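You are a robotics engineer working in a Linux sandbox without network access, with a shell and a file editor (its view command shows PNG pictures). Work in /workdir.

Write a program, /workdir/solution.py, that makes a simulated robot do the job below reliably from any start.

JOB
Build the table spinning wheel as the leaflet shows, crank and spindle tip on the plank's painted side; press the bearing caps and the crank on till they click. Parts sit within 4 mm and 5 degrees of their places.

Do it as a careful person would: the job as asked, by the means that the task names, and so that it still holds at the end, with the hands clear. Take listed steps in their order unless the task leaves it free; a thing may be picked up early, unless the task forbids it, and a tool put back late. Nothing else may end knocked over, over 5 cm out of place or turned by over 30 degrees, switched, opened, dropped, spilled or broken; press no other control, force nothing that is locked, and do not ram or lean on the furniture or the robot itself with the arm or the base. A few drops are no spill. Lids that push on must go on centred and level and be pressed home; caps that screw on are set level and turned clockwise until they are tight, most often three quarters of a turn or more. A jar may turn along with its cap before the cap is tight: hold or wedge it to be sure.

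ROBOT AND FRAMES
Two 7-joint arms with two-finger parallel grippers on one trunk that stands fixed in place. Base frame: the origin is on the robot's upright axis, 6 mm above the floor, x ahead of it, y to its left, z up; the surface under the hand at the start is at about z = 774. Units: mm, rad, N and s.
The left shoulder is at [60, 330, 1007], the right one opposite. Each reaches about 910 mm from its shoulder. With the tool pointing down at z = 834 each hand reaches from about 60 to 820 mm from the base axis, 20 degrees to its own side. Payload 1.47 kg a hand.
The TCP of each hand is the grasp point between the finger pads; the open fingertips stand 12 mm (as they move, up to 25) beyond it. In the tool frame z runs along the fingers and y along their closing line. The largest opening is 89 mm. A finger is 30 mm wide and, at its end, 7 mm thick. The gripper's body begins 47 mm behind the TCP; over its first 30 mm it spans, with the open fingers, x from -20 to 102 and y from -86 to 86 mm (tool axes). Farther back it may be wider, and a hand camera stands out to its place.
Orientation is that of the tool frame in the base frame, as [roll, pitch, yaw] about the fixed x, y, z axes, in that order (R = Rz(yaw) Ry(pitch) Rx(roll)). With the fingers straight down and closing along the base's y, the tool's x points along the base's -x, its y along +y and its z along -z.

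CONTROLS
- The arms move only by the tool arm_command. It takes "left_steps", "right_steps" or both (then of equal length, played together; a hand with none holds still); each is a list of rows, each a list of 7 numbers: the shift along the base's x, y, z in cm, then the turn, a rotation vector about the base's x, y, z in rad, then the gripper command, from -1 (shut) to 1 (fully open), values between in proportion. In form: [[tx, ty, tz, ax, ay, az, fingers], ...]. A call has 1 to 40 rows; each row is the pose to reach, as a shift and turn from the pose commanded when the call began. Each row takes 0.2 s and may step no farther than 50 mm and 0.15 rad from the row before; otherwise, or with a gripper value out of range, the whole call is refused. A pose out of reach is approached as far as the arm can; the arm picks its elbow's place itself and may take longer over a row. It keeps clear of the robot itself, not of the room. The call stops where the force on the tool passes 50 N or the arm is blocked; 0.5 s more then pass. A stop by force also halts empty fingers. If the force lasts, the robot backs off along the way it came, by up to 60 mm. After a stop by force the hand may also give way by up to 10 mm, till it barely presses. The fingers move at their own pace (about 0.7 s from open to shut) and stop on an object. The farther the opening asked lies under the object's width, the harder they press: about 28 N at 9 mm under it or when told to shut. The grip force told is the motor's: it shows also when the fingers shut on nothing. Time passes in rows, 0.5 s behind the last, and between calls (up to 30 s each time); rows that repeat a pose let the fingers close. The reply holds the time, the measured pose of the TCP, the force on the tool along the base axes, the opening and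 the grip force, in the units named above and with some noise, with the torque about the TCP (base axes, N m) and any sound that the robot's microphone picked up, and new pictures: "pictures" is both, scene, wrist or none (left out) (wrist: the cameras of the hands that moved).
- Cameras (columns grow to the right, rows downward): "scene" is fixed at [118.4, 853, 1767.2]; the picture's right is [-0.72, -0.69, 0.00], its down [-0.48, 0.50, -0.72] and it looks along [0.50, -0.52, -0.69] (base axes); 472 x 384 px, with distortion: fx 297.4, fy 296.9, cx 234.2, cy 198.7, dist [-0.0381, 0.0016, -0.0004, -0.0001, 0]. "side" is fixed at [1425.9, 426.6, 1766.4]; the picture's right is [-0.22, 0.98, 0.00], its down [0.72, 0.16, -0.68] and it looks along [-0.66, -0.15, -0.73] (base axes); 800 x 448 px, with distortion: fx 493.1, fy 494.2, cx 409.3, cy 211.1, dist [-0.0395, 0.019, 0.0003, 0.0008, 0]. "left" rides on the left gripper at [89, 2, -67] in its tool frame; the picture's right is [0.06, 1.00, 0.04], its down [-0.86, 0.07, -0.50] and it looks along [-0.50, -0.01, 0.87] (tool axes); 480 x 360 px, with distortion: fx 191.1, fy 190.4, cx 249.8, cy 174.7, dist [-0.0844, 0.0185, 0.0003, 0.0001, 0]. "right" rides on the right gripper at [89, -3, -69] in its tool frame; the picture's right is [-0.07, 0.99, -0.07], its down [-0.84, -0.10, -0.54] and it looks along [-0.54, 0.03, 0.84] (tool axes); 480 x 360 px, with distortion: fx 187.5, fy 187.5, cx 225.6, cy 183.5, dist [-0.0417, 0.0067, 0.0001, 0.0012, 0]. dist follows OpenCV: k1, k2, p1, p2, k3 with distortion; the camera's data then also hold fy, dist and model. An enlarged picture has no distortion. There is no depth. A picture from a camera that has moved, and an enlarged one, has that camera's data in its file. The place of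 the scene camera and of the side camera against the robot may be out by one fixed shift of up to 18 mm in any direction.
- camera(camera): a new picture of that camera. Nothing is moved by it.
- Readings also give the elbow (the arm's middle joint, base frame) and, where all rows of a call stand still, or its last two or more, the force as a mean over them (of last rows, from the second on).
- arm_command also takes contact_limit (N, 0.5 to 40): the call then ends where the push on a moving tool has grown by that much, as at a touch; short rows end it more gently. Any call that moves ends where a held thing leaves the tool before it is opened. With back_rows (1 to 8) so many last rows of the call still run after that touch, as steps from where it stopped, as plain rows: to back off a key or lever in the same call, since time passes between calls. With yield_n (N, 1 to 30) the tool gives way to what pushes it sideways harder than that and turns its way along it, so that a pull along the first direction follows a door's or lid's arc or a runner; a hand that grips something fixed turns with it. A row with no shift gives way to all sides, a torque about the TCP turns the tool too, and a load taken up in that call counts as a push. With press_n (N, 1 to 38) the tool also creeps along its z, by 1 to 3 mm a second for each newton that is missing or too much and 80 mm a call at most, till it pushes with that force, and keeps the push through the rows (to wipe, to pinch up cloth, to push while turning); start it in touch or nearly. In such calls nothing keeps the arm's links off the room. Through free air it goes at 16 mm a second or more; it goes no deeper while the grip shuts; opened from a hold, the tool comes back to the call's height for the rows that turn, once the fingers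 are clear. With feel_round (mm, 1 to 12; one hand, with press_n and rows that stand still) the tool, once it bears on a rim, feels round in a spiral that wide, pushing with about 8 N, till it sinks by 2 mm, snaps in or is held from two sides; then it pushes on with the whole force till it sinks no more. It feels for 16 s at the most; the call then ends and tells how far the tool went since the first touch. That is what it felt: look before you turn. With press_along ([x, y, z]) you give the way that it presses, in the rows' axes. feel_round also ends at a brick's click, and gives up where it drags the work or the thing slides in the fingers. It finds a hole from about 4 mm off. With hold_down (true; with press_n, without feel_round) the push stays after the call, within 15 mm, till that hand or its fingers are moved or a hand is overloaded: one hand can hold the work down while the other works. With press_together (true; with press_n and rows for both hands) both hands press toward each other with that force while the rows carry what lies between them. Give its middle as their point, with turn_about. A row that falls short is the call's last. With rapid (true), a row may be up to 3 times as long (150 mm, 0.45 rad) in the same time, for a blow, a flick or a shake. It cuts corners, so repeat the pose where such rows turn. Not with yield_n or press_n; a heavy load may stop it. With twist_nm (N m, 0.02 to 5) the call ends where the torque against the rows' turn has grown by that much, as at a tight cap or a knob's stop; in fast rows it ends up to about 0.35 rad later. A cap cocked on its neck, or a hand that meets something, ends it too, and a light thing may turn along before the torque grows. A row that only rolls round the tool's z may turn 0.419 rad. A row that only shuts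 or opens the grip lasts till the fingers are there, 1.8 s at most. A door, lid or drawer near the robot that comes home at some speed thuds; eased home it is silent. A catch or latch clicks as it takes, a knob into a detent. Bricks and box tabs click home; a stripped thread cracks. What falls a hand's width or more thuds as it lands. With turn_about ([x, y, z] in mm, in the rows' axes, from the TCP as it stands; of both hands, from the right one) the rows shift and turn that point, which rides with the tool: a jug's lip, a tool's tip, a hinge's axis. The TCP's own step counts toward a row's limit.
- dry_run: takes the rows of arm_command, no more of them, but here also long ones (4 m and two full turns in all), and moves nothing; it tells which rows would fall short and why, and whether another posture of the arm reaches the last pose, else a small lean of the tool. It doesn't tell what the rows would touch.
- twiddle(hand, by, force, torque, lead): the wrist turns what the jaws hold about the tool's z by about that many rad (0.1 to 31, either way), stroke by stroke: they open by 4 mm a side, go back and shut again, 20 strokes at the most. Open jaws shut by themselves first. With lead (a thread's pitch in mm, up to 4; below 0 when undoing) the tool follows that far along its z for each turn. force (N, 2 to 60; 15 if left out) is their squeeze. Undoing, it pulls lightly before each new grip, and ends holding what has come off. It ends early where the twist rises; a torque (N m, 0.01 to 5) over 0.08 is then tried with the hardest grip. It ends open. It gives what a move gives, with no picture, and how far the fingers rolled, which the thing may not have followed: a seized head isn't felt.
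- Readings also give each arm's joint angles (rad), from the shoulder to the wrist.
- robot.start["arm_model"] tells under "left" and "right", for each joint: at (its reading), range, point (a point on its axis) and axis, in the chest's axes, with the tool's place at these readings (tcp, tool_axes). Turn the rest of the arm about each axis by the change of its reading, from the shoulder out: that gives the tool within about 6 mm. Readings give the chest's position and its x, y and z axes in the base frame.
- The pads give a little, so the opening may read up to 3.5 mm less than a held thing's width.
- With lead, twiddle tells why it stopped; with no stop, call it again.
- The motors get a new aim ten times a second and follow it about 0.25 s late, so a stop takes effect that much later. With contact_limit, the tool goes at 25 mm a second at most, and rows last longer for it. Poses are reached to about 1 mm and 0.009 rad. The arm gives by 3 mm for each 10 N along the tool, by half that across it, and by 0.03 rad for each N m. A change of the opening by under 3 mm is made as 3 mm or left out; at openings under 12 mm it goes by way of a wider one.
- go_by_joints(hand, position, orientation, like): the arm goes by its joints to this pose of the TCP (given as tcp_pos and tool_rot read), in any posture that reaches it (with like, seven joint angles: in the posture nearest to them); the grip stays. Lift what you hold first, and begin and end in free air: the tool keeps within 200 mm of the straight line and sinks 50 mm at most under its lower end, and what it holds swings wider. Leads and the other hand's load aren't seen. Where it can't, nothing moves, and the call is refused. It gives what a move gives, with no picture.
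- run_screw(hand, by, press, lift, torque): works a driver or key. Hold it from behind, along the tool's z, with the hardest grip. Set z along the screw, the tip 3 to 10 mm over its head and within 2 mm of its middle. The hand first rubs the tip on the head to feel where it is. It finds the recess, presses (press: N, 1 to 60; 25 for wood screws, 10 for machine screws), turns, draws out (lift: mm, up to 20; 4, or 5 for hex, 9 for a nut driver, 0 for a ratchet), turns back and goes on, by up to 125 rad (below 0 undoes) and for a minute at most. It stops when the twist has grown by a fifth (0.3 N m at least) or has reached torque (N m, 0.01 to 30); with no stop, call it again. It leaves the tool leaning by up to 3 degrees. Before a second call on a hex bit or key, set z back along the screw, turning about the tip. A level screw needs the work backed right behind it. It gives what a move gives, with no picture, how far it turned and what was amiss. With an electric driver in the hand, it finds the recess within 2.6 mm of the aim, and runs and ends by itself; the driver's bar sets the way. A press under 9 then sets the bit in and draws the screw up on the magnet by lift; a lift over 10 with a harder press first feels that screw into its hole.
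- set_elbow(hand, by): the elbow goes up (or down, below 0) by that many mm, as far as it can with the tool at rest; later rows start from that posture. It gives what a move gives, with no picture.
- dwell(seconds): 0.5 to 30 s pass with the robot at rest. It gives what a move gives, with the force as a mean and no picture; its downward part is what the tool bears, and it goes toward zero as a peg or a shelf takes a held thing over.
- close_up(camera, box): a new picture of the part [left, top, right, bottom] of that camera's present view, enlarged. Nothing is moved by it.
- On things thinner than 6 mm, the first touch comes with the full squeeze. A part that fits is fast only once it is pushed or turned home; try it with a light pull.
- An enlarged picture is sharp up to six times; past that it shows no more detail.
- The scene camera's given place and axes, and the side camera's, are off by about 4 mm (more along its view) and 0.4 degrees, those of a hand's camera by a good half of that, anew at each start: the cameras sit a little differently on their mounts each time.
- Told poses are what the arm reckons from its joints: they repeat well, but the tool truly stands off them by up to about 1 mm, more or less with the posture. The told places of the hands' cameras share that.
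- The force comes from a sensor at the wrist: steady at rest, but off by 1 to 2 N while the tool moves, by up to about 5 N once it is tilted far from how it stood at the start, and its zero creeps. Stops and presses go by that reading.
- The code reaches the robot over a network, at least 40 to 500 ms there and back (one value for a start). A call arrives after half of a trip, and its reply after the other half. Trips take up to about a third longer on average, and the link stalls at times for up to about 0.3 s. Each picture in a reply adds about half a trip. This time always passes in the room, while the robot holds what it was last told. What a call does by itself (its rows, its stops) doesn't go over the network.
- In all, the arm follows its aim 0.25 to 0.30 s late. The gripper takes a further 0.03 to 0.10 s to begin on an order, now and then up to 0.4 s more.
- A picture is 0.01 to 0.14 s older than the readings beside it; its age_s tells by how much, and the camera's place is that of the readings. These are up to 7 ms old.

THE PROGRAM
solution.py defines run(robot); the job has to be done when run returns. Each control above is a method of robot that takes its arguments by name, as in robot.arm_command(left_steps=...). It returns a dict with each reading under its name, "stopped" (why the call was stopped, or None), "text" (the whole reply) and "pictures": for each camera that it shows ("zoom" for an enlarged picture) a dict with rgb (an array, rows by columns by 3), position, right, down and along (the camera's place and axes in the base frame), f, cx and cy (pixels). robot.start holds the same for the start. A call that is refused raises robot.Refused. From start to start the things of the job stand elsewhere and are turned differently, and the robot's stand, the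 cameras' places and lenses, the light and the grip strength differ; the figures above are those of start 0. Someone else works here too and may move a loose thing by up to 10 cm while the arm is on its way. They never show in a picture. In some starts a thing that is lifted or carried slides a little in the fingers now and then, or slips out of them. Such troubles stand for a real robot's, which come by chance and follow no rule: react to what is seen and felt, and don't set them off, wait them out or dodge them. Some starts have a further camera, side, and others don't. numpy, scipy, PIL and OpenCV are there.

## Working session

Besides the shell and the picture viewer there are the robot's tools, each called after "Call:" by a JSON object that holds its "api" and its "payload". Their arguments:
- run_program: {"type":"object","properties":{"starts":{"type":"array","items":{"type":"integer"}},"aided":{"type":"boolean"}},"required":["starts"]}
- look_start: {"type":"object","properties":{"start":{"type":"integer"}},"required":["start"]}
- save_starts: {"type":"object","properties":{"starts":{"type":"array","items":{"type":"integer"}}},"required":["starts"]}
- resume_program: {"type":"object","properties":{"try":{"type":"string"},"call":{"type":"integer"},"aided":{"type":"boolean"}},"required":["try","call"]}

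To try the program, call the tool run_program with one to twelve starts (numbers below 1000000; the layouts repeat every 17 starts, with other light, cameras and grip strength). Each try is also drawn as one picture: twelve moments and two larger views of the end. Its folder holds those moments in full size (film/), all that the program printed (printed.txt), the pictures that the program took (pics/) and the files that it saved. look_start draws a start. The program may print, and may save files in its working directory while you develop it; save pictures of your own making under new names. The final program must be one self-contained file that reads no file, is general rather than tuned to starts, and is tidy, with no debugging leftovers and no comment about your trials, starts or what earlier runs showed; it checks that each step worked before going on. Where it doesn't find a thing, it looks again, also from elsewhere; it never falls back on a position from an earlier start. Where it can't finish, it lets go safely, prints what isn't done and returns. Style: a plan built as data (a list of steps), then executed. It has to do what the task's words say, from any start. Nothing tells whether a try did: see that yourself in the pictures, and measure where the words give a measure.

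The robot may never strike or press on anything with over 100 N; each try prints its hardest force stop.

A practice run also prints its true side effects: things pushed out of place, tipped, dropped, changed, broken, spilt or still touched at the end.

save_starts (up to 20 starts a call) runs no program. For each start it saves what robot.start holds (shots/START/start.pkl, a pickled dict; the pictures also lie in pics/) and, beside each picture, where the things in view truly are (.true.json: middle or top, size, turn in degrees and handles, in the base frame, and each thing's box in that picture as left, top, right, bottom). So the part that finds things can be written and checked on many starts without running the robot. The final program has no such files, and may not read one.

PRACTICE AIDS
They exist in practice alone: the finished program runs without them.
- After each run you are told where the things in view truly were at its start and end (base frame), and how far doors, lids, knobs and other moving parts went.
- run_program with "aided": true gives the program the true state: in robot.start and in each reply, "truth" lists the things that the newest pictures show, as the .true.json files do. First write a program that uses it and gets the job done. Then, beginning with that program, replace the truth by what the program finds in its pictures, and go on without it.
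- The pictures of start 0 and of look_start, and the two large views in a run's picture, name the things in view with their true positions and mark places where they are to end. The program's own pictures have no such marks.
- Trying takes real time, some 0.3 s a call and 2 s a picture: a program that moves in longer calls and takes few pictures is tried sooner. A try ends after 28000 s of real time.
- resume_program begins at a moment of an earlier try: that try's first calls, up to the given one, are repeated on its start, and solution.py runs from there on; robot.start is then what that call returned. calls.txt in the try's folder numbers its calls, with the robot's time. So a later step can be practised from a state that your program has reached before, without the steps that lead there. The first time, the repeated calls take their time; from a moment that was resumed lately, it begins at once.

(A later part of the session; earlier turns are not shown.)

```bash
cd /workdir && cat src/g_*.py src/h_*.py src/i_*.py
```

```text
# ---------------------------------------------------------------------------- finding things

SOCKETS = np.array([(x, y, 0.0) for x, y in (*TALL_SOCKETS, *SHORT_SOCKETS, DISTAFF_HOLE)])
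BOARD_COLOUR = np.array([0.75, 0.63, 0.42])


def white_balance(view, board_points):
    """The gains that give the board its usual colour."""
    columns, rows = np.rint(view.project(board_points[view.frames(board_points)])).astype(int).T
    return BOARD_COLOUR / np.median(view.rgb[rows, columns], axis=0)


def plan_view(view, image, centre, half, cell):
    """The image as seen straight from above on the level of centre, and the place of each cell."""
    steps = np.arange(-half, half, cell)
    places = (grid(steps, steps, [0]) + centre).reshape(len(steps), len(steps), 3)
    pixels = view.project(places).astype(np.float32)
    return cv2.remap(image, pixels, None, cv2.INTER_LINEAR, borderMode=cv2.BORDER_REPLICATE), places


def spot_plank(view, centre, scale):
    """A rough pose of the plank from its five dark sockets in bright frames, or None."""
    light, places = plan_view(view, np.ascontiguousarray(view.lab[..., 0]), centre, 450, 1.5)
    frames = cv2.dilate(light, np.ones((6, 6)))
    around = np.sort([np.roll(frames, np.rint(way[:2] * 7).astype(int), (0, 1)) for way in circle(8)], axis=0)[1]
    hole = cv2.GaussianBlur(light, (0, 0), 2.2)
    contrast = cv2.GaussianBlur((around - hole) / (around + 15), (0, 0), 1)
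    peaks = np.argwhere((contrast == cv2.dilate(contrast, np.ones((11, 11)))) & (contrast > 0.2))
    peaks = peaks[np.argsort(-contrast[tuple(peaks.T)])[:60]]
    spots, pattern = places[tuple(peaks.T)] @ [1, 1j, 0], SOCKETS @ [1, 1j, 0] * scale
    best, found = 3.5, None
    for a, b in itertools.permutations(spots, 2):
        gain = (b - a) / (pattern[3] - pattern[0])
        if 0.85 < abs(gain) < 1.15:
            matched = spots[abs((a + gain * (pattern - pattern[0]))[:, None] - spots).argmin(1)]
            gain, origin = np.polyfit(pattern, matched, 1)
            miss = abs(gain * pattern + origin - matched).max()
            if miss < best:
                position = view.eye + ([origin.real, origin.imag, centre[2]] - view.eye) / abs(gain)
                best, found = miss, pose(rot(Z * np.angle(gain)), position)
    return found


Sighting = namedtuple("Sighting", "arm camera plank scale information")


def calibrate(sightings, arms, felt_heights=()):
    """The plank's pose and size and the cameras' true seats, from views of the plank and touches on it."""
    arm_noise = np.diag([0.3, 0.3, 0.3, 0.0007, 0.0007, 0.0007]) ** 2
    whiteners = [inv(np.linalg.cholesky(inv(seen.information) + arm_noise)) for seen in sightings]

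    def unpack(x):
        seats = {arm: pose(rot(seat[3:]), seat[:3]) for arm, seat in zip(arms, x[5:].reshape(-1, 6))}
        return pose(rot(Z * x[3]), x[:3]), x[4], seats

    def misses(x):
        plank, scale, seats = unpack(x)
        rows = [x[5:] / ([4, 4, 8, 0.006, 0.006, 0.006] * len(arms)), [(scale - USUAL_SCALE) / 0.03],
                np.subtract(felt_heights, plank[2, 3]) / 0.4]
        for seen, whiten in zip(sightings, whiteners):
            found = seen.camera @ seats[seen.arm] @ scaled(seen.plank, scale / seen.scale)
            rows.append(whiten @ np.r_[(found - plank)[:3, 3], rotvec(found @ inv(plank))])
        return np.concatenate(rows)

    last = sightings[-1].camera @ sightings[-1].plank
    start = np.r_[last[:3, 3], heading(last), sightings[-1].scale, np.zeros(6 * len(arms))]
    solution = least_squares(misses, start, x_scale="jac")
    return *unpack(solution.x), abs(solution.fun).max()


def resting(shape, down):
    """The shape's pose when it rests on z = 0 with that direction down."""
    rotation = swing(down, -Z)
    return pose(rotation, [*(rotation @ -shape.middle)[:2], -(shape.corners @ rotation[2]).min()])


def headings(frame, turns, count):
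    """The pose turned about the vertical in so many steps, but for those that look alike."""
    span = 2 * PI / (turns if abs(frame[2, 2]) > 0.99 else 1)
    count = max(1, round(count * span / (2 * PI))) if span > 1 else 1
    return [pose(rot(Z * span * k / count)) @ frame for k in range(count)]


def search(shape, turns, rests, spots, sights, step, most=5):
    """The likeliest distinct poses of a shape that rests in one of these ways on one of the spots."""
    found = []
    tiles = np.unique(spots // (40 * step), axis=0, return_inverse=True)[1].ravel()
    frames = [frame for rest in rests for frame in
              headings(rest, turns, 3.5 * norm(apply(rest, shape.corners)[:, :2], axis=1).max() / step)]
    for tile in (spots[tiles == k] for k in np.unique(tiles)):
        middle = tile.mean(0)
        for frame in frames:
            scores = np.mean([np.sqrt(view.likeness(shape, shifted(frame, middle), tile - middle, step, []))
                              for view, _ in sights], axis=0)
            found.append((scores.max(), shifted(frame, tile[scores.argmax()])))
    distinct = []
    for _, frame in sorted(found, key=lambda entry: -entry[0]):
        if len(distinct) < most and all(norm(apply(frame - other, shape.corners), axis=1).max() > 4 * step
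                                        for other in distinct):
            distinct.append(frame)
    return distinct


def agreement(shape, result, sights):
    """How well a fitted shape's edges and colours agree with the pictures (0 to 1)."""
    likes = [np.zeros(1)]
    for view, blockers in sights:
        spots, colours = view.skin(shape, result.pose, blockers, 300)
        columns, rows = np.rint(view.project(spots) + 1).astype(int).T
        likes.append(view.cues(1.0)[DIRECTIONS + colours, rows, columns] / 255)
    colour = np.concatenate(likes).mean() if len(shape.skin) else 1
    return result.support * min(1, result.seen / 30) * (0.3 + 0.7 * colour)


def refit(shape, frame, sights, slack, axes=np.eye(3), pivot=None):
    """The pose and agreement of a shape that may have slid and turned a little in the plane of the first two axes."""
    pivot = shape.middle if pivot is None else pivot
    shifts = grid(np.arange(-12, 13), np.arange(-12, 13), [0]) @ axes.T
    pitch = min(0.08, 2 / norm(shape.corners - pivot, axis=1).max())
    starts = [turned(frame, rot(axes[:, 2] * pitch * k), apply(frame, pivot)) for k in range(-7, 8)]
    scores = np.array([sum(view.likeness(shape, start, shifts, 1.3, blockers) for view, blockers in sights)
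                       for start in starts])
    start, shift = np.unravel_index(scores.argmax(), scores.shape)
    stayed, moved = (fit(shape, start, sights, slack, axes, pivot, (2.5, 2, 1.5, 1, 0.8, 0.6))
                     for start in (frame, shifted(starts[start], shifts[shift])))
    best = moved if agreement(shape, moved, sights) > 1.1 * agreement(shape, stayed, sights) else stayed
    return best.pose, agreement(shape, best, sights)


# ---------------------------------------------------------------------------- the bench and the ways over it

TABLE_HEIGHT = 774.0
CELL, MAP_CORNER, MAP_CELLS = 4.0, np.array([-100, -1100]), (350, 550)
LINK_RADIUS = 56
LOW_CLUTTER, SIDE_CLUTTER, TALLEST_PART, BACK_CLUTTER = 80, 110, 220, 330
BACK_SLOPE = 1.8


@dataclass(eq=False)
class Thing:
    shape: Shape
    pose: np.ndarray
    kind: Kind = None

    @property
    def middle(self):
        return apply(self.pose, self.shape.middle)

    @property
    def corners(self):
        return apply(self.pose, self.shape.corners)

    @property
    def cloud(self):
        return apply(self.pose, self.shape.cloud)


@dataclass
class Load:
    part: Thing
    offset: np.ndarray  # the part's pose in the tool frame
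    width: float
    bias: float = None  # how much farther off than it is the camera sees it


def cells(points):
    index = np.clip(np.rint((points[..., :2] - MAP_CORNER) / CELL).astype(int), 0, np.subtract(MAP_CELLS, 1))
    return index[..., 0], index[..., 1]


def footprint(points):
    outline = cv2.convexHull(np.stack(cells(points)[::-1], 1).astype(np.int32))
    return cv2.fillConvexPoly(np.zeros(MAP_CELLS, np.uint8), outline, 1)


def carried(tools, points):
    """Where points of the tool frame are, for one tool pose or many."""
    return points @ np.swapaxes(tools[..., :3, :3], -1, -2) + tools[..., None, :3, 3]


class Bench:
    """All that is known to stand on the table."""

    def __init__(self):
        self.table, self.scale, self.surveyed = TABLE_HEIGHT, USUAL_SCALE, False
        self.plank, self.boards, self.cradles, self.holes, self.parts = None, [], [], [], []

    @property
    def supports(self):
        return [self.plank, *self.boards] if self.plank else []

    def levels(self):
        """A height map of the table, the plank and the boards."""
        levels = np.full(MAP_CELLS, self.table, np.float32)
        for support in self.supports:
            levels[footprint(support.corners) > 0] = support.pose[2, 3]
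        return levels

    def ground(self):
        """The levels, and round the work a bank that covers whatever else may stand there."""
        x = (MAP_CORNER[0] + CELL * np.indices(MAP_CELLS)[0]).astype(np.float32)
        if not self.surveyed:
            return self.table + np.clip(BACK_SLOPE * (x - 720), TALLEST_PART, BACK_CLUTTER)
        corners = np.vstack([support.corners for support in self.supports])
        work = footprint(np.vstack([corners, corners * [0, 1, 1]]))
        outside = cv2.distanceTransform(1 - work, cv2.DIST_L2, 5) * CELL
        back = min(board.corners[:, 0].max() for board in self.boards)
        bank = np.minimum(BACK_SLOPE * outside + 10 * (outside > 0),
                          np.clip(BACK_SLOPE * (x - back + 30), SIDE_CLUTTER, BACK_CLUTTER))
        return np.maximum(cv2.dilate(self.levels(), np.ones((3, 3))), self.table + bank).astype(np.float32)


class Obstacles:
    """The bench as it stands now, without one part, for planning moves."""

    def __init__(self, bench, without=None):
        self.bench, self.ground = bench, bench.ground()
        self.parts = [part for part in bench.parts if part is not without]
        clouds = [thing.cloud for thing in self.parts + bench.cradles]
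        clouds += [support.cloud[support.shape.cloud[:, 2] > 1] for support in bench.supports]
        self.cloud = np.vstack([np.zeros((0, 3)), *clouds])
        self.tops = {0: np.maximum(self.ground, bench.table + LOW_CLUTTER)}
        np.maximum.at(self.tops[0], cells(self.cloud), self.cloud[:, 2])

    def rise(self, points, margin):
        if margin not in self.tops:
            disc = cv2.getStructuringElement(cv2.MORPH_ELLIPSE, (2 * round(margin / CELL) + 1,) * 2)
            self.tops[margin] = cv2.dilate(self.tops[0], disc) + margin
        return (self.tops[margin][cells(points)] - points[..., 2]).max(-1, initial=0)

    def lifted(self, arm, tools, margin, body=None):
        """The poses, raised till the hand, its load and the forearm keep that margin over everything."""
        body = arm.body if body is None else body
        rise = np.maximum(self.rise(carried(tools, body), margin), self.rise(arm.links(tools), LINK_RADIUS))
        return shifted(tools, np.multiply.outer(rise, Z))

    def gap(self, tool, opening, out, cloud):
        """How near the hand comes to the points on its way out by that shift and then up."""
        points = apply(tool, gripper_points(opening))
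        cloud = cloud[((cloud > points.min(0) - abs(out) - 20) & (cloud < points.max(0) + abs(out) + [20, 20, 999])).all(1)]
        climb = np.arange(0, cloud[:, 2].max(initial=0) - points[:, 2].min() - out[2], 14)
        shifts = [*np.linspace(0 * out, out, int(norm(out) / 10) + 1), *(out + np.outer(climb[1:], Z))]
        least = np.inf
        for shift in shifts:
            least = min(least, gripper_gap(shifted(tool, shift), opening, cloud))
            if least < LEAST_GAP:
                break
        return least

    def hidden_share(self, points, eye):
        hidden = np.zeros(len(points), bool)
        for part in self.parts:
            hidden |= part.shape.hides(apply(inv(part.pose), points), apply(inv(part.pose), eye), -1)
        return hidden.mean()

    def route(self, arm, goal):
        """Poses that lead from over the hand's place to over the goal, or None."""
        ends = [self.lifted(arm, end, 8) for end in (arm.pose, goal)]
        for margin, radius in itertools.product((24, 12), (np.inf, 640, 560, 480)):
            outs = [(end[:3, 3] - arm.shoulder) * [1, 1, 0] for end in ends]
            drawn_in = [shifted(end, -unit(out) * max(norm(out) - radius, 0)) for end, out in zip(ends, outs)]
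            path = self.lifted(arm, arm.sweep([ends[0], *drawn_in, ends[1]]), margin)
            z = path[:, 2, 3]
            z[:] = np.minimum(np.maximum.accumulate(z), np.maximum.accumulate(z[::-1])[::-1])
            if np.isfinite(arm.strain(path, leeway=1)).all():
                return [*path, ends[1]]
        return None


# ---------------------------------------------------------------------------- choosing grips

FINGER_PLAY = 5
STEEPEST_LEAN = 1.35
Holds = namedtuple("Holds", "tools openings costs")
Leg = namedtuple("Leg", "cost arm hold opening start end")


@lru_cache(None)
def all_holds(kind, scale):
    """Every pose of the tool on a part of this kind, with the opening to come with and a cost."""
    rows = []
    for grip in kind.grips:
        width = grip.width * scale
        for flip, turn, (depth, shallow), aside in itertools.product(
                (1, -1), np.arange(24) * PI / 12, ((19, 0), (12, 0.1), (6, 0.5)), (0, -8, 8)):
            y = grip.closing * flip
            z = rot(grip.closing * turn) @ np.roll(grip.closing, 1)
            rotation = np.column_stack([np.cross(y, z), y, z])
            tool = pose(rotation, grip.point * scale - rotation @ [aside, 0, fingertip(width) - depth])
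            rows.append((tool, round(width + 2 * FINGER_PLAY), grip.cost + shallow + 0.05 * abs(aside)))
    return Holds(*map(np.array, zip(*rows)))


def way_out(tool):
    """The shift that frees the open fingers before they rise; none if they can rise at once."""
    return -40 * tool[:3, 2] * (abs(tool[2, 1]) > 0.12)


class Station:
    """A pose of a part, and what it costs each arm to take it or leave it there with each hold.

    The costs are lower bounds till confirm has looked for collisions.
    """

    def __init__(self, obstacles, arms, part, frame, holds, entry=0 * Z):
        self.obstacles, self.arms, self.part, self.holds, self.entry = obstacles, arms, part, holds, entry
        self.frames = np.array([frame @ pose(rot(Z * 2 * PI * k / part.kind.turns)) for k in range(part.kind.turns)])
        self.tools = self.frames @ holds.tools[:, None]
        lean = angle(self.tools[..., :3, 2], -Z)
        fit_for_use = lean < STEEPEST_LEAN
        for opening in np.unique(holds.openings):
            chosen = fit_for_use & (holds.openings == opening)[:, None]
            corners = carried(self.tools[chosen], np.vstack([grid(*box) for box in gripper_boxes(opening)]))
            fit_for_use[chosen] = self.over_ground(corners)
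        tools = self.tools[fit_for_use]
        lever = norm((tools[:, :3, 3] - apply(frame, part.shape.middle))[:, :2], axis=1)
        self.costs = np.full((len(arms), *lean.shape), np.inf)
        for costs, arm in zip(self.costs, arms):
            costs[fit_for_use] = arm.strain(tools) + 0.8 * lean[fit_for_use] ** 2 + abs(tools[:, 2, 1]) + 0.01 * lever
        self.least = self.costs.min(2)
        self.confirmed = np.zeros(self.costs.shape, bool)

    def over_ground(self, points):
        return (points[..., 2] - self.obstacles.ground[cells(points)]).min(-1) > LEAST_GAP

    def surcharge(self, arm, hold, turn):
        obstacles, tool, opening = self.obstacles, self.tools[hold, turn], self.holds.openings[hold]
        own, out = apply(self.frames[turn], self.part.shape.cloud), way_out(tool)
        body = np.vstack([gripper_points(opening), apply(inv(tool), own)])
        if not self.over_ground(apply(tool, gripper_points(opening))) or obstacles.rise(arm.links(tool), LINK_RADIUS):
            return np.inf
        gap = min(obstacles.gap(tool, opening, shift, obstacles.cloud) for shift in np.unique([out, self.entry], axis=0))
        if gap < LEAST_GAP or obstacles.gap(tool, opening, out, own) < LEAST_GAP:
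            return np.inf
        overhead = obstacles.lifted(arm, shifted(tool, self.entry), 16, body)
        hidden = obstacles.hidden_share(thinned(own, 40), (tool @ arm.mount)[:3, 3])
        return 3 / gap - 0.15 + 1.5 * hidden + max(arm.strain(overhead) - arm.strain(tool), 0)

    def confirm(self, hand, hold):
        """Whether the least cost of this hand and hold was final; it comes nearer to being so."""
        turn = self.costs[hand, hold].argmin()
        if self.confirmed[hand, hold, turn]:
            return True
        self.confirmed[hand, hold, turn] = True
        self.costs[hand, hold, turn] += self.surcharge(self.arms[hand], hold, turn)
        self.least[hand, hold] = self.costs[hand, hold].min()
        return False

    def frame(self, hand, hold):
        return self.frames[self.costs[hand, hold].argmin()]


def leg_costs(start, end):
    return end.least + end.holds.costs + (start.least if start else 0)


def best_leg(start, end, limit=np.inf):
    """The cheapest way to carry a part between two stations, or to one if it is held already; or None."""
    while True:
        costs = leg_costs(start, end)
        hand, hold = np.unravel_index(costs.argmin(), costs.shape)
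        if not costs[hand, hold] < limit:
            return None
        if end.confirm(hand, hold) and (not start or start.confirm(hand, hold)):
            return Leg(costs[hand, hold], end.arms[hand], end.holds.tools[hold], end.holds.openings[hold],
                       start and start.frame(hand, hold), end.frame(hand, hold))


def free_places(obstacles, part, downs):
    """Poses in which the part can be set down on a board or on the plank."""
    bench = obstacles.bench
    holes = np.vstack([*bench.holes, apply(bench.plank.pose, SOCKETS * bench.scale)])
    taken = cKDTree(np.vstack([obstacles.cloud, *(holes + way * 8 for way in circle(8))])[:, :2])
    rests = [frame for down in downs for frame in headings(resting(part.shape, down), part.kind.turns, 12)]
    for support in bench.supports:
        half = support.shape.corners.max(0)[:2]
        for spot in grid(*[np.linspace(30 - size, size - 30, int(size / 35) + 1) for size in half], [0]):
            for frame in (shifted(rest, spot) for rest in rests):
                corners = apply(frame, thinned(part.shape.cloud, 80))
                if (abs(corners[:, :2]) < half - 6).all() and taken.query(apply(support.pose, corners)[:, :2])[0].min() > 20:
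                    yield support.pose @ frame


def plan_carry(obstacles, arms, part, target, entry, holds, held):
    """The next leg of a part's way to the target, and whether it ends there.

    Where no single grip serves, the part is set down on the way and taken anew.
    """
    def station(frame, with_holds, *more):
        return Station(obstacles, [held] if held and with_holds is holds else arms, part, frame, with_holds, *more)

    start = None if held else station(part.pose, holds)
    end = station(target, holds, entry)
    direct = best_leg(start, end)
    if direct and (held or direct.cost < 5):
        return direct, True
    fresh = all_holds(part.kind, part.shape.scale)
    end = station(target, fresh, entry) if held else end
    best, least = direct, direct.cost - 2 if direct else np.inf
    for downs in (part.kind.downs[:1], part.kind.downs[1:2]):
        stops = []
        for frame in thinned(np.array([*free_places(obstacles, part, downs)]), 4000 // (part.kind.turns + 9)):
            leave = station(frame, holds)
            take = station(frame, fresh) if held else leave
            stops.append((leg_costs(start, leave).min() + min(leg_costs(take, end).min(), 50), leave, take))
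        for bound, leave, take in sorted(stops, key=lambda stop: stop[0]):
            first = bound < least - 0.4 and best_leg(start, leave, least)
            if first:
                second = best_leg(take, end, least - first.cost)
                cost = first.cost + (second.cost if second else 50)
                if cost < least:
                    best, least = first, cost
        if best:
            return best, best is direct
    raise Trouble(f"no grip takes the {part.kind.name} to its place")
```

```bash
cd /workdir && cat src/j_*.py src/k_*.py src/l_*.py
```

```text
# ---------------------------------------------------------------------------- moving about

TOUCH = 5.0


class Mover:
    """Takes the hands from place to place over the bench."""

    def __init__(self, robot):
        readings = dict(robot.start)
        self.arms = [Arm(robot, name, readings) for name in ("left", "right")]
        self.bench = Bench()

    def other(self, arm):
        return self.arms[1 - self.arms.index(arm)]

    def nearest_arm(self, point):
        return min(self.arms, key=lambda arm: norm(point - arm.shoulder))

    def obstacles(self, arm):
        return Obstacles(self.bench, arm.load and arm.load.part)

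    def withdraw(self, arm):
        """Raises the hand slowly from among the things."""
        above = self.obstacles(arm).lifted(arm, arm.pose, 8)
        if above[2, 3] > arm.pose[2, 3] + 2:
            arm.follow([above], pace=14)

    def travel(self, arm, goal):
        """Goes over everything to the goal, the last stretch down by feel."""
        self.park(self.other(arm))
        self.cross(arm, goal)

    def cross(self, arm, goal):
        self.withdraw(arm)
        path = self.obstacles(arm).route(arm, goal)
        if path is None:
            raise Trouble(f"the {arm.name} hand has no free way")
        arm.follow(path)
        if path[-1][2, 3] > goal[2, 3] + 1:
            self.creep(arm, goal)

    def creep(self, arm, goal):
        if arm.nudge((goal - arm.pose)[:3, 3], contact_limit=TOUCH)["stopped"]:
            raise Trouble(f"the {arm.name} hand met something")

    def park(self, arm):
        rest = pose(rot(Z * 0.6 * arm.side) @ DOWN, arm.shoulder + [410, 310 * arm.side, 120])
        if norm((arm.pose - rest)[:3, 3]) > 30:
            self.cross(arm, rest)
            if abs(arm.reading("joint angles")[2]) > 0.8 and not arm.load:
                arm.unwind()

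    def go_to_see(self, arm, target, distance, preference):
        """Brings the arm's camera to the free viewpoint that costs least by preference(tools, eyes)."""
        obstacles = self.obstacles(arm)
        tools = [arm.viewpoints(target, distance * farther) for farther in (1, 1.25, 1.6)]
        costs = np.concatenate([np.full(len(ring), float(k)) for k, ring in enumerate(tools)])
        tools = np.concatenate(tools)
        costs += arm.strain(tools) + preference(tools, (tools @ arm.mount)[:, :3, 3])
        for tool in tools[np.argsort(costs)]:
            if obstacles.lifted(arm, tool, 24)[2, 3] == tool[2, 3] and obstacles.route(arm, tool):
                return self.travel(arm, tool)
        raise Trouble(f"the {arm.name} camera cannot get a view")


# ---------------------------------------------------------------------------- looking round

CALIBRATION_VIEWS = (340, -2.1, 0), (330, -0.8, -0.6), (520, 0, 0), (330, 0.8, 0.3), (340, 2.1, -0.3)
PLANK_AREAS = (560, 30), (600, 150), (600, -120), (470, 0), (700, 0)
BOARD_AREAS = (640, 340), (640, 220), (640, 460), (520, 340), (740, 340)
SURE, LIKELY = 0.75, 0.36
STANDING = 8, 8, 0.02, 0.001, 0.001, 0.2
STORED = 8, 8, 0.3, 0.002, 0.002, 0.2
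SEATED = 1, 1, 0.5, 0.02, 0.02, 0.05
HELD = 1, 1, 0.3, 0.01, 0.01, 0.04


class Scout(Mover):
    """Finds the things with the hand cameras and keeps the bench up to date."""

    def sight(self, arm, points, subject=None, margin=10.0):
        """An enlarged picture of the points, and what may hide the subject in it."""
        view = arm.look(points, margin)
        things = [thing for thing in self.bench.parts + self.bench.supports if thing is not subject]
        hands = [(gripper_shape(round(hand.opening)), hand.pose) for hand in self.arms]
        for hand in self.arms:
            if hand.load:
                hand.load.part.pose = hand.pose @ hand.load.offset
        return view, [(thing.shape, thing.pose) for thing in things] + hands

    def look_down_on(self, arm, centre, distance, aside=0.0):
        way = Z + rot(Z * aside) @ unit((arm.shoulder - centre) * [1, 1, 0]) * (0.55 if aside else 0.15)
        self.go_to_see(arm, centre, distance, lambda tools, eyes: 5 * angle(eyes - centre, way)
                       + 0.4 * abs(arm.posture(tools).roll))

    def survey(self):
        self.calibrate()
        looks = [self.find_board(arm) for arm in self.arms[::-1]]
        self.take_stock(looks)
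        self.bench.surveyed = True

    def spot_plank(self, arm):
        for x, y in PLANK_AREAS:
            centre = np.array([x, y, self.bench.table + PLANK_SIZE[2]])
            self.look_down_on(arm, centre, 470)
            found = spot_plank(arm.look(centre, 300), centre, self.bench.scale)
            if found is not None:
                return found
        raise Trouble("the plank was not found")

    def sight_plank(self, arm, shape, rough):
        """Fits the plank's sockets in the arm's present view, from a pose that may be 20 mm off."""
        sockets = apply(rough, SOCKETS * shape.scale)
        views = [arm.look(group, 32) for group in (sockets[:2], sockets[2:])]
        shifts = grid(np.arange(-20, 21), np.arange(-20, 21), [0])
        starts = [shifted(rough, unit(rough[:3, 3] - views[0].eye) * depth) for depth in range(-28, 29, 4)]
        scores = np.array([sum(view.likeness(shape, start, shifts, 1.5, []) for view in views) for start in starts])
        start, shift = np.unravel_index(scores.argmax(), scores.shape)
        hand = [(gripper_shape(round(arm.opening)), arm.pose)]
        result = fit(shape, shifted(starts[start], shifts[shift]), [(view, hand) for view in views],
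                     (10, 10, 10, 0.02, 0.02, 0.05), pivot=0 * Z, reaches=(4, 3, 2, 1, 0.7, 0.7))
        if result.support > SURE:
            return Sighting(arm, views[0].told, inv(views[0].pose) @ result.pose, shape.scale, result.information)
        return None

    def feel_plank(self, arm, plank):
        """The height of the plank's top, by a light touch of the fingertips."""
        tools = np.array([plank @ pose(rot(Z * turn) @ DOWN, (x, 0, fingertip(18) + 10))
                          for turn in (0, PI) for x in (-40, 0, 100)])
        arm.asked_opening = 18
        self.travel(arm, tools[arm.strain(shifted(tools, Z * 200)).argmin()])
        if not arm.nudge(-Z * 18, pace=1.5, contact_limit=3)["stopped"]:
            raise Trouble("the plank is not where it was seen")
        height = arm.pose[2, 3] - fingertip(arm.opening)
        self.withdraw(arm)
        arm.asked_opening = FULL_OPENING
        return height

    def calibrate(self):
        """Measures the plank, and on it how the cameras truly sit on the hands."""
        bench, sightings = self.bench, []
        for arm in self.arms:
            plank = self.spot_plank(arm)
            for distance, roll, lean in CALIBRATION_VIEWS:
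                self.go_to_see(arm, plank[:3, 3], distance, lambda tools, eyes: 2 * abs(tools[:, 2, 0] + lean)
                               + 2 * abs(arm.posture(tools).roll - roll))
                seen = self.sight_plank(arm, plank_shape(bench.scale), plank)
                if seen:
                    sightings.append(seen)
                    plank, bench.scale, seats, worst = calibrate(sightings, self.arms)
                    arm.correction = seats[arm]
            if sum(seen.arm is arm for seen in sightings) < 4 or worst > 8:
                raise Trouble("the views of the plank do not agree")
        plank, bench.scale, seats, _ = calibrate(sightings, self.arms, [self.feel_plank(arm, plank)])
        for arm in self.arms:
            arm.correction = seats[arm]
        bench.plank = Thing(plank_shape(bench.scale), plank)
        bench.table = plank[2, 3] - PLANK_SIZE[2] * bench.scale

    def find_board(self, arm):
        """Finds the parts board on the arm's side; returns the spots on it and two sights of them."""
        shape = board_shape(self.bench.scale)
        for x, y in BOARD_AREAS:
            centre = np.array([x, y * arm.side, self.bench.table + BOARD_SIZE[2] * shape.scale])
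            self.look_down_on(arm, centre, 470)
            sights = [self.sight(arm, centre, margin=270)]
            spots = grid(np.arange(-150, 150, 5), np.arange(-200, 200, 5), [0]) + centre
            fits = [fit(shape, start, sights, STANDING, reaches=(8, 6, 4, 2, 1.5))
                    for start in search(shape, 2, [pose()], spots, sights, 5)]
            best = max(fits, key=lambda result: result.support * min(1, result.seen / 120))
            if best.support > 0.5:
                break
        else:
            raise Trouble(f"no parts board was found on the {arm.name}")
        board, sights = Thing(shape, best.pose), []
        self.bench.boards.append(board)
        for aside in (-1.1, 1.1):
            self.look_down_on(arm, board.middle, 400, aside * arm.side)
            sights.append(self.sight(arm, np.vstack([board.corners, board.middle + Z * 170])))
        spots = apply(board.pose, grid(*[np.arange(-half, half, 2.5) for half in shape.corners.max(0)[:2]], [0]))
        arm.balance = white_balance(sights[0][0], spots)
        for view, _ in sights:
            view.balance = arm.balance
        return spots, sights

    def take_stock(self, looks):
        """Finds the parts on the boards, the large ones first since they may hide others."""
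        bench = self.bench
        for kind in sorted((step.kind for step in PLAN), key=lambda kind: -kind.shape(1).radius):
            part, score = max((self.best_match(kind, [scaled(kind.stored, bench.scale)], *look, STORED) for look in looks),
                              key=lambda match: match[1])
            if score < LIKELY:
                continue
            bench.parts.append(part)
            foot = pose(rot(Z * heading(part.pose)), [*part.pose[:2, 3], bench.boards[0].pose[2, 3]])
            if kind.cradle:
                bench.cradles.append(Thing(cradle_shape(bench.scale, *kind.cradle), foot))
            if kind.stored[2, 3] < 0:
                bench.holes.append(foot[:3, 3])
            for _, sights in looks:
                for _, blockers in sights:
                    blockers.append((part.shape, part.pose))

    def best_match(self, kind, rests, spots, sights, slack):
        """The likeliest further part of this kind on the spots, and its agreement with the pictures."""
        shape = kind.shape(self.bench.scale)
        for part in self.bench.parts:
            spots = spots[norm((spots - part.middle)[:, :2], axis=1) > 15]
        fits = [fit(shape, start, sights, slack, reaches=(4, 3, 2, 1.2, 1))
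                for start in search(shape, kind.turns, rests, spots, sights, 2.5)]
        return max(((Thing(shape, result.pose, kind), agreement(shape, result, sights)) for result in fits),
                   key=lambda match: match[1], default=(None, 0))

    def update(self, arm, thing, slack, points=None, **options):
        """Looks at a thing from where the arm is and corrects its pose; whether it was seen there."""
        sights = [self.sight(arm, thing.corners if points is None else points, thing)]
        frame, score = refit(thing.shape, thing.pose, sights, slack, **options)
        if score > LIKELY:
            thing.pose = frame
        return score > LIKELY

    def update_load(self, arm):
        """Sees how the part sits in the fingers; the first look, before it is lifted, is the yardstick."""
        load, tool = arm.load, arm.pose
        load.part.pose = before = tool @ load.offset
        pivot = apply(inv(load.offset), Z * 8)
        if not self.update(arm, load.part, HELD, axes=tool[:3, [2, 0, 1]], pivot=pivot):
            return False
        ray = tool[:3, :3] @ unit(Z * 8 - arm.mount[:3, 3])
        if load.bias is None:
            load.bias = apply(load.part.pose - before, pivot) @ ray
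        load.offset = inv(tool) @ shifted(load.part.pose, -ray * load.bias)
        return True

    def update_plank(self, arm, near):
        """Corrects the plank's pose by its sockets round that point."""
        plank = self.bench.plank
        pivot = apply(inv(plank.pose), near) * [1, 1, 0]
        sockets = SOCKETS * self.bench.scale
        nearest = sockets[np.argsort(norm(sockets - pivot, axis=1))[:2]]
        points = apply(plank.pose, np.vstack([spot + circle(4) * 14 for spot in (pivot, *nearest)]))
        if not self.update(arm, plank, (8, 8, 0.02, 1e-4, 1e-4, 0.01), points, pivot=pivot):
            raise Trouble("the plank has moved")


# ---------------------------------------------------------------------------- building

STEPS = {step.name: step for step in PLAN}
HOVER = 12


class Builder(Scout):
    """Carries out the steps of the plan."""

    def __init__(self, robot):
        super().__init__(robot)
        self.fitted = {}

    def drawn_place(self, step):
        return self.bench.plank.pose @ scaled(step.seat, self.bench.scale)

    def place(self, step):
        """Where the step's part belongs, going by how the parts that bear it really stand."""
        drawn = self.drawn_place(step)
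        bearers = [(self.fitted[name], self.drawn_place(STEPS[name])) for name in step.on]
        if len(bearers) == 1:
            return bearers[0][0].pose @ inv(bearers[0][1]) @ drawn
        tops = [apply(part.pose - frame, Z * part.shape.corners[:, 2].max()) for part, frame in bearers]
        return shifted(drawn, np.mean(tops, axis=0) * [1, 1, 0]) if tops else drawn

    def way(self, step):
        return self.place(step)[:3, :3] @ step.seat[:3, :3].T @ step.way

    def loose_part(self, step):
        loose = [part for part in self.bench.parts if part.kind is step.kind and part not in self.fitted.values()]
        return min(loose, key=lambda part: norm(part.middle - self.place(step)[:3, 3]))

    def pick(self, part, leg):
        arm, hold = leg.arm, inv(part.pose) @ leg.start @ leg.hold
        planned = part.pose @ hold
        arm.asked_opening = FULL_OPENING
        self.travel(arm, self.obstacles(arm).lifted(arm, shifted(planned, way_out(planned)), 12))
        if not self.update(arm, part, STANDING):
            self.bench.parts.remove(part)
            raise Trouble(f"the {part.kind.name} is not where it was")
        tool = part.pose @ hold
        if norm((tool - planned)[:3, 3]) > 5:
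            raise Trouble(f"the {part.kind.name} has moved")
        outside = shifted(tool, way_out(tool))
        arm.asked_opening = leg.opening
        arm.follow([self.obstacles(arm).lifted(arm, outside, 12)], pace=4)
        arm.settle(self.obstacles(arm).lifted(arm, outside, 12))
        self.creep(arm, outside)
        self.creep(arm, tool)
        arm.grip(0)
        if abs(arm.opening + 2 * FINGER_PLAY - leg.opening) > 5:
            arm.grip(leg.opening)
            raise Trouble(f"the fingers missed the {part.kind.name}")
        arm.load = Load(part, inv(arm.pose) @ part.pose, arm.opening)
        self.update_load(arm)
        if arm.nudge(Z * 22, contact_limit=15)["stopped"]:
            raise Trouble(f"the {part.kind.name} is stuck")

    def lower(self, arm, target, way, depth, force):
        """Slides the held part to the target till it bears; returns by how much it falls short."""
        arm.settle(shifted(target, -way * (depth + 4)) @ inv(arm.load.offset), arm.load.offset[:3, 3])
        arm.nudge(way * (depth + 7), pace=2.5, contact_limit=force)
        return (target - arm.pose @ arm.load.offset)[:3, 3] @ way

    def release(self, arm, back):
        load, arm.load = arm.load, None
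        load.part.pose = arm.pose @ load.offset
        arm.grip(load.width + 2 * FINGER_PLAY)
        if norm(back):
            arm.nudge(back, pace=8)
        self.withdraw(arm)
        arm.grip(FULL_OPENING)

    def insert(self, arm, step, turn):
        part, depth = arm.load.part, step.depth * self.bench.scale
        self.travel(arm, shifted(self.place(step) @ turn, -self.way(step) * (depth + HOVER)) @ inv(arm.load.offset))
        self.update_load(arm)
        if not step.on:
            self.update_plank(arm, self.place(step)[:3, 3])
        for name in step.on:
            self.update(arm, self.fitted[name], STANDING)
        shortfall = self.lower(arm, self.place(step) @ turn, self.way(step), depth, 30 if step.clicks else TOUCH)
        if shortfall > 3.5 and not step.clicks:
            raise Trouble(f"the {step.name} does not go in")
        self.release(arm, way_out(arm.pose))
        part.pose = shifted(part.pose, self.way(step) * min(shortfall, 0))
        self.update(arm, part, SEATED)
        part.pose = part.pose @ inv(turn)
        self.fitted[step.name] = part

    def set_down(self, arm, target):
        part = arm.load.part
        self.travel(arm, shifted(target, Z * HOVER) @ inv(arm.load.offset))
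        self.update_load(arm)
        self.lower(arm, target, -Z, 0, 3)
        self.release(arm, way_out(arm.pose))
        part.pose = target

    def carry_out(self, step):
        for _ in range(4):
            part = self.loose_part(step)
            target, entry = self.place(step), -self.way(step) * [1, 1, 0] * (step.depth + HOVER)
            leg, arrives = plan_carry(Obstacles(self.bench, part), self.arms, part, target, entry,
                                      all_holds(part.kind, self.bench.scale), None)
            turn = inv(leg.start) @ part.pose
            self.pick(part, leg)
            if arrives:
                return self.insert(leg.arm, step, inv(target) @ leg.end @ turn)
            self.set_down(leg.arm, leg.end @ turn)


def run(robot):
    builder = Builder(robot)
    builder.survey()
    for step in PLAN:
        if step.name not in builder.fitted:
            builder.carry_out(step)
```

```bash
cd /workdir && for f in build.sh calls.py ed.py lib.py p.sh plantest.py rec.py resume.py see.py truth.py lay.py mont.py; do echo "#### $f"; cat dev/$f; done; ls runs tmp shots
```

```text
#### build.sh
#!/bin/sh
cd /workdir; cat src/*.py "$@" dev/rec.py > solution.py; python3 -m py_compile solution.py
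#### calls.py
import pickle,sys,re
D=pickle.load(open(f'/workdir/runs/{sys.argv[1]}/log.pkl','rb'))
for a in sys.argv[2:]:
  i,j=map(int,(a+'-'+a).split('-')[:2])
  for l in D['log'][i-1:j]:
    if l['call']=='close_up': continue
    for h in('left','right'):
      if h+'_steps' in l['args'] or l['args'].get('hand')==h or l['call']=='dwell':
        g=lambda k:re.search(k+r': (.*)',l['text']).group(1).replace(', ',' ')
        print(l['n'],h[0],g('clock'),g(h+'_tcp_pos'),'F',g(h+'_ft_force'),'M',g(h+'_moment'),'w',g(h+'_gripper_width'),g(h+'_finger_force'),len(l['args'].get(h+'_steps',[])),{k:v for k,v in l['args'].items() if 'steps' not in k} or '')
#### ed.py
def sub(f,a,b,n=1):
    import glob
    f=glob.glob(f'/workdir/src/{f}*.py')[0] if '/' not in f else f
    s=open(f).read(); assert s.count(a)>=1 and (n==0 or s.count(a)==n),(f,a,s.count(a)); open(f,'w').write(s.replace(a,b))
def between(f,a,b,new):
    """replace from the start of a up to (not including) b"""
    import glob
    f=glob.glob(f'/workdir/src/{f}*.py')[0] if '/' not in f else f
    s=open(f).read(); i=s.index(a); j=s.index(b,i+len(a)) if b else len(s); open(f,'w').write(s[:i]+new+s[j:])
#### lib.py
import glob,pickle,sys,time
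sys.path.insert(0,'/workdir/dev')
exec(compile(''.join(open(f).read() for f in sorted(glob.glob('/workdir/src/*.py'))),'/workdir/tmp/all.py','exec'))
open('/workdir/tmp/all.py','w').write(''.join(open(f).read() for f in sorted(glob.glob('/workdir/src/*.py'))))
from rect import hcat,vcat,save,rect
np.set_printoptions(precision=2,suppress=True,linewidth=200)
def draw(view,items,blockers=(),k=1.0):
    im=cv2.resize((view.rgb*255).astype('u1'),None,fx=k,fy=k,interpolation=cv2.INTER_CUBIC if k>=1 else cv2.INTER_AREA)
    for sh,T in items:
        for u in (view.project(view.edges(sh,T,blockers)[0])+.5)*k-.5:
            cv2.circle(im,tuple(int(round(x*16)) for x in u),10,(0,255,255),-1,cv2.LINE_AA,4)
    return im
def yawof(T): return np.degrees(np.arctan2(T[1,0],T[0,0]))
def truepose(t,s):
    n=t['name'];R=rot(Z*np.radians(t['yaw']));c=np.array(t['centre']);f=t['foot_top_z'][0]
    if 'plank' in n: return pose(R,[c[0],c[1],f+26*s])
    if 'board' in n: return pose(R,[c[0],c[1],f+22*s])
    if n=='spoked wheel': return pose(R@rot(X*PI/2),c+R@Y*8.5*s)
    if n=='green spindle': return pose(R@rot(X*PI/2),c+R@Y*23*s)
    if 'crank' in n: return pose(R@rot(-Z*PI/2),np.array([c[0],c[1],f])+R@Y*19*s)
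    return pose(R,[c[0],c[1],f])
import json,os
def loadrun(d):
    D=pickle.load(open(d+'/log.pkl','rb'));D['dir']=d
    F=sorted(glob.glob(d+'/pics/*_zoom.png'),key=lambda f:int(os.path.basename(f).split('_')[0]))
    for l,f in zip([l for l in D['log'] if l['call']=='close_up'],F): l['file']=f
    return D
def loadpic(f):
    p={k:np.array(v) for k,v in json.load(open(f[:-4]+'.json')).items()};p['rgb']=cv2.imread(f)[...,::-1].copy();return p
def grippers(l): return [(gripper_shape(l['w'][k]),l['tcp'][k]) for k in l['w']]
KINDS={'tall post':TALL_POST,'short post':SHORT_POST,'spoked wheel':WHEEL,'bearing cap':CAP,'red crank':CRANK,'green spindle':SPINDLE,'distaff':DISTAFF,'dressed wool cone':CONE,'blue yarn bobbin':BOBBIN}
def truebench(T):
    T=[t for t in T if 'foot_top_z' in t];P=[t for t in T if 'plank' in t['name']][0];s=(P['size'][0]+P['size'][1])/536
    b=Bench();b.scale=s;b.table=P['foot_top_z'][0];b.plank=Thing(plank_shape(s),truepose(P,s));b.surveyed=True
    for t in T:
        if t['name'] in KINDS:
            k=KINDS[t['name']];p=Thing(k.shape(s),truepose(t,s),k);b.parts.append(p)
            base=pose(rot(Z*np.radians(t['yaw'])),[*p.pose[:2,3],b.table+22*s])
            if k.cradle: b.cradles.append(Thing(cradle_shape(s,*k.cradle),base))
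            if k is SPINDLE: b.boards.append(Thing(board_shape(s),base@pose(np.eye(3),[-75*s,-72*s,0])))
            if k is WHEEL: b.boards.append(Thing(board_shape(s),base@pose(np.eye(3),[0,-68*s,0])))
            if k.stored[2,3]<0: b.holes.append(base[:3,3])
    return b
BYNAME={k.name:k for k in KINDS.values()}
def viewof(l,fix,bal=np.ones(3)): return View(loadpic(l['file']),fix[l['cam']],bal)
#### p.sh
#!/bin/sh
for d in "$@"; do echo "--- $d"; cut -c1-260 /workdir/runs/$d/printed.txt | grep -v '^ *$'; done
#### plantest.py
exec(open('dev/lib.py').read())
from truth import things
class Fake: pass
for st in map(int,sys.argv[1:]):
    r=Fake();r.start=pickle.load(open(f'shots/{st}/start.pkl','rb'));R=dict(r.start);arms=[Arm(r,n,R) for n in('left','right')]
    b=truebench(things(st));done=[];o=[];t0=time.time()
    for step in PLAN:
        target=b.plank.pose@pose(step.seat[:3,:3],step.seat[:3,3]*b.scale);entry=-(b.plank.pose[:3,:3]@step.way)*[1,1,0]*(step.depth+12)
        p=[p for p in b.parts if p.kind is step.kind and p not in done][0];done.append(p);x=''.join(w[:3] for w in step.name.split())
        for _ in range(4):
            try: leg,last=plan_carry(Obstacles(b,p),arms,p,target,entry,all_holds(p.kind,b.scale),None)
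            except Trouble as e: x+=' FAIL';break
            x+=' %s%.1f(%d,%d)'%(leg.arm.name[0].upper(),leg.cost,*[round(np.degrees(angle((f@leg.hold)[:3,2],-Z))) for f in(leg.start,leg.end)]);p.pose=leg.end
            if last: break
        p.pose=target
        if 'FAIL' in x or leg.cost>1.8 or x.count('(')>1: o.append(x)
    print(st,'%.0fs'%(time.time()-t0),' | '.join(o))
#### rec.py


# ---- dev recorder
import pickle as _pk, traceback as _tb
LOG=[]; TAG=['']; NOTE=[]; W=[]; FITS=[]
np.set_printoptions(precision=1,suppress=True,linewidth=200)
class Rec:
    def __init__(s,r): s._r=r; s.start=r.start; s.Refused=r.Refused; s.last=dict(r.start)
    def __getattr__(s,n):
        def f(**k):
            try: r=getattr(s._r,n)(**k)
            except s.Refused as e:
                print('   ##refused',n,e); raise
            s.last.update(r); L=s.last
            LOG.append(dict(n=len(LOG)+1,call=n,args=k,tag=TAG[0],cam=k.get('camera'),text=r['text'],truth=r.get('truth') if r.get('pictures') else None,
                tcp={h:pose(Rotation.from_euler('xyz',L[h+'_tool_rot']).as_matrix(),L[h+'_tcp_pos']) for h in('left','right')},w={h:L[h+'_gripper_width'] for h in('left','right')},q={h:L[h+'_joint angles'] for h in('left','right')}))
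            if n not in('close_up','camera'):
                x=[l for l in r['text'].split('\n') if not re.match(r'(left_|right_|chest|clock|(left|right) joints allow|stops so far)',l)]
                h='left' if 'left_steps' in k else 'right'
                if x: print('   #%d'%len(LOG),re.sub(r'[;.] the commanded pose[^|]*','',' | '.join(x))[:300].replace('the force on the tool','F'),L[h+'_ft_force'])
            return r
        return f
def _truth(thing):
    T=[l for l in LOG if l['call']=='close_up'][-1]['truth'] or []
    c=apply(thing.pose,thing.shape.middle);nm=thing.kind.name.split()[-1] if thing.kind else 'plank'
    T=[t for t in T if t['name'].split()[-1]==nm]
    return 'err %s'%min((c-t['centre'] for t in T),key=norm) if T else ''
def _wrap(cls,name,after=None,before=None):
    old=getattr(cls,name)
    def new(s,*a,**k):
        b=before(s,*a,**k) if before else None
        r=old(s,*a,**k)
        if after: after(s,r,b,*a,**k)
        return r
    setattr(cls,name,new)
_refit=refit
def refit(shape,frame,sights,slack,**k):
    r=_refit(shape,frame,sights,slack,**k);FITS.append(dict(n=len(LOG),start=frame,end=r[0],score=r[1],slack=slack,k=k));return r
def _upd(s,r,b,arm,thing,slack,*a,**k):
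    F=FITS[-1];p=k.get('pivot',thing.shape.middle);A=arm.pose[:3,:3] if slack is HELD else np.eye(3);F['name']=thing.kind.name if thing.kind else 'plank';F['state']=_state(s)
    print('  #%d see %s%s %.2f d%s r%s %s'%(len(LOG),'HELD ' if slack is HELD else '',F['name'],F['score'],apply(F['end']-F['start'],p)@A,np.degrees(rotvec(F['end']@inv(F['start'])))@A,_truth(thing)))
def _state(w):
    b=w.bench
    return dict(n=len(LOG),s=b.scale,table=b.table,P=b.plank.pose,boards=[x.pose for x in b.boards],parts=[(p.kind.name,p.pose) for p in b.parts],fix={a.name:a.correction for a in w.arms},
        bal={a.name:a.balance for a in w.arms},holes=b.holes,cradles=[(c.shape.radius>40,c.pose) for c in b.cradles],fitted={k:b.parts.index(p) for k,p in w.fitted.items() if p in b.parts})
def _step(s,step):
    TAG[0]=step.name;NOTE.append(_state(s));print('== #%d t=%.0f %s'%(len(LOG),s.arms[0].readings['clock'],step.name))
def _done(s,r,b,step):
    if step.name in s.fitted:
        p=s.fitted[step.name];D=inv(s.bench.plank.pose);d=s.drawn_place(step)
        print('  off',(apply(p.pose-d,p.shape.middle))@D[:3,:3].T,np.degrees(rotvec(p.pose@inv(d)))@D[:3,:3].T)
_wrap(Scout,'update',_upd);_wrap(Builder,'carry_out',_done,_step)
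_wrap(Scout,'feel_plank',lambda s,r,b,arm,P:print('felt %.1f seen %.1f'%(r,P[2,3])))
_wrap(Builder,'pick',None,lambda s,part,leg:print('  pick',leg.arm.name,'cost %.1f'%leg.cost,'lean',[round(np.degrees(angle((f@leg.hold)[:3,2],-Z))) for f in(leg.start,leg.end)],'open',leg.opening))
_wrap(Builder,'lower',lambda s,r,b,arm,*a:print('  #%d short %.1f w %.1f'%(len(LOG),r,arm.opening)))
_wrap(Arm,'unwind',None,lambda s:print('  unwind',s.name,s.reading('joint angles')))
_run=run
def run(robot):
    try: _run(Rec(robot))
    except Exception: print(_tb.format_exc()[-1000:])
    finally:
        _pk.dump(dict(start={k:v for k,v in robot.start.items()},log=LOG,note=NOTE,fits=FITS),open('log.pkl','wb'))
        print(' '*3000)
#### resume.py
# resume.py run call -> tmp/resume.py (replaces survey by the recorded state)
import pickle,sys,base64
D=pickle.load(open(f'/workdir/runs/{sys.argv[1]}/log.pkl','rb'));N=[x for x in D['note'] if x['n']==int(sys.argv[2])][-1]
open('/workdir/tmp/resume.py','w').write('''
def _restore(w):
    import pickle,base64
    N=pickle.loads(base64.b64decode(%r));b=w.bench;s=b.scale=N['s'];b.table=N['table'];b.plank=Thing(plank_shape(s),N['P']);b.surveyed=True
    K={x.kind.name:x.kind for x in PLAN};b.boards=[Thing(board_shape(s),p) for p in N['boards']];b.parts=[Thing(K[n].shape(s),p,K[n]) for n,p in N['parts']]
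    b.holes=N['holes'];b.cradles=[Thing(cradle_shape(s,*(WHEEL if big else SPINDLE).cradle),p) for big,p in N['cradles']]
    for a in w.arms: a.correction=N['fix'][a.name];a.balance=N['bal'][a.name]
    w.fitted={k:b.parts[i] for k,i in N['fitted'].items()}
Scout.survey=_restore
'''%base64.b64encode(pickle.dumps(N)))
#### see.py
# see.py run n n n ... : picture of call n with the fitted outline ('n-' = plain)
exec(open('dev/lib.py').read())
D=loadrun('runs/'+sys.argv[1]);ims=[]
for a in sys.argv[2:]:
    n=int(a.rstrip('-'));l=D['log'][n-1];F=[f for f in D['fits'] if f['n']==n and 'state' in f];N=F[0]['state'] if F else [x for x in D['note'] if x['n']<=n or x is D['note'][0]][-1]
    v=viewof(l,N['fix']);items=[((BYNAME[f['name']].shape if f['name'] in BYNAME else plank_shape)(N['s']),f['end']) for f in F]
    im=draw(v,[] if a[-1]=='-' else items,grippers(l));cv2.putText(im,a,(4,16),0,.6,(255,255,0),2);ims.append(im)
save(vcat([hcat(ims[i:i+3]) for i in range(0,len(ims),3)]))
#### truth.py
import json,pickle,glob
def things(s):
    T={}
    for f in glob.glob(f'/workdir/shots/{s}/pics/000_*.true.json'):
        for t in json.load(open(f))['things']: T[(t['name'],tuple(t['centre']))]=t
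    return list(T.values())
#### lay.py
import json,pickle,sys,numpy as np
for s in sys.argv[1:]:
    st=pickle.load(open(f'shots/{s}/start.pkl','rb'))
    T={}
    for c in st['pictures']:
        for t in json.load(open(f'shots/{s}/pics/000_{c}.true.json'))['things']:
            T[(t['name'],tuple(t['centre']))]=t
    print('==',s,list(st['pictures']),st['pictures']['scene']['position'],st['pictures']['scene']['rgb'].shape,st['pictures']['scene']['f'],st['pictures'].get('side',{}).get('position'),st['left_tcp_pos'],st['right_tcp_pos'])
    print('; '.join(f"{k[0].split()[-1] if 'post' not in k[0] else k[0][:2]} {[int(x) for x in t['centre']]} {int(t.get('yaw',0))}".replace(', ',',') for k,t in sorted(T.items())))
#### mont.py
import sys
from PIL import Image, ImageDraw
def mont(files,out,cols=2,scale=1.0):
    ims=[Image.open(f).convert('RGB') for f in files]
    ims=[i.resize((int(i.width*scale),int(i.height*scale)),Image.LANCZOS) for i in ims]
    w=max(i.width for i in ims);h=max(i.height for i in ims)
    rows=(len(ims)+cols-1)//cols
    M=Image.new('RGB',(w*cols,h*rows))
    d=ImageDraw.Draw(M)
    for k,i in enumerate(ims):
        M.paste(i,((k%cols)*w,(k//cols)*h))
        d.text(((k%cols)*w+2,(k//cols)*h+2),'/'.join(files[k].replace('/pics','').split('/')[-2:]),fill=(0,255,255))
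    M.save(out)
if __name__=='__main__':
    mont(sys.argv[4:],sys.argv[1],int(sys.argv[2]),float(sys.argv[3]))
runs:
002_start0
003_start8
005_start0
006_start0
007_start2
008_start13
008_start15
008_start6
009_start13
009_start15
009_start5
010_start5
011_start5
012_start5
013_start5

shots:
0
1
10
1019
1020
1021
1022
1023
1024
1025
1026
1027
1028
1029
1030
1031
1032
11
12
13
14
15
16
17
18
2
3
34
35
4
5
51
52
6
7
8
9

tmp:
a.png
all.py
b.png
c.png
cal2.pkl
e.py
m.py
m2.py
obs.pkl
resume.py
t.py
x.py
```

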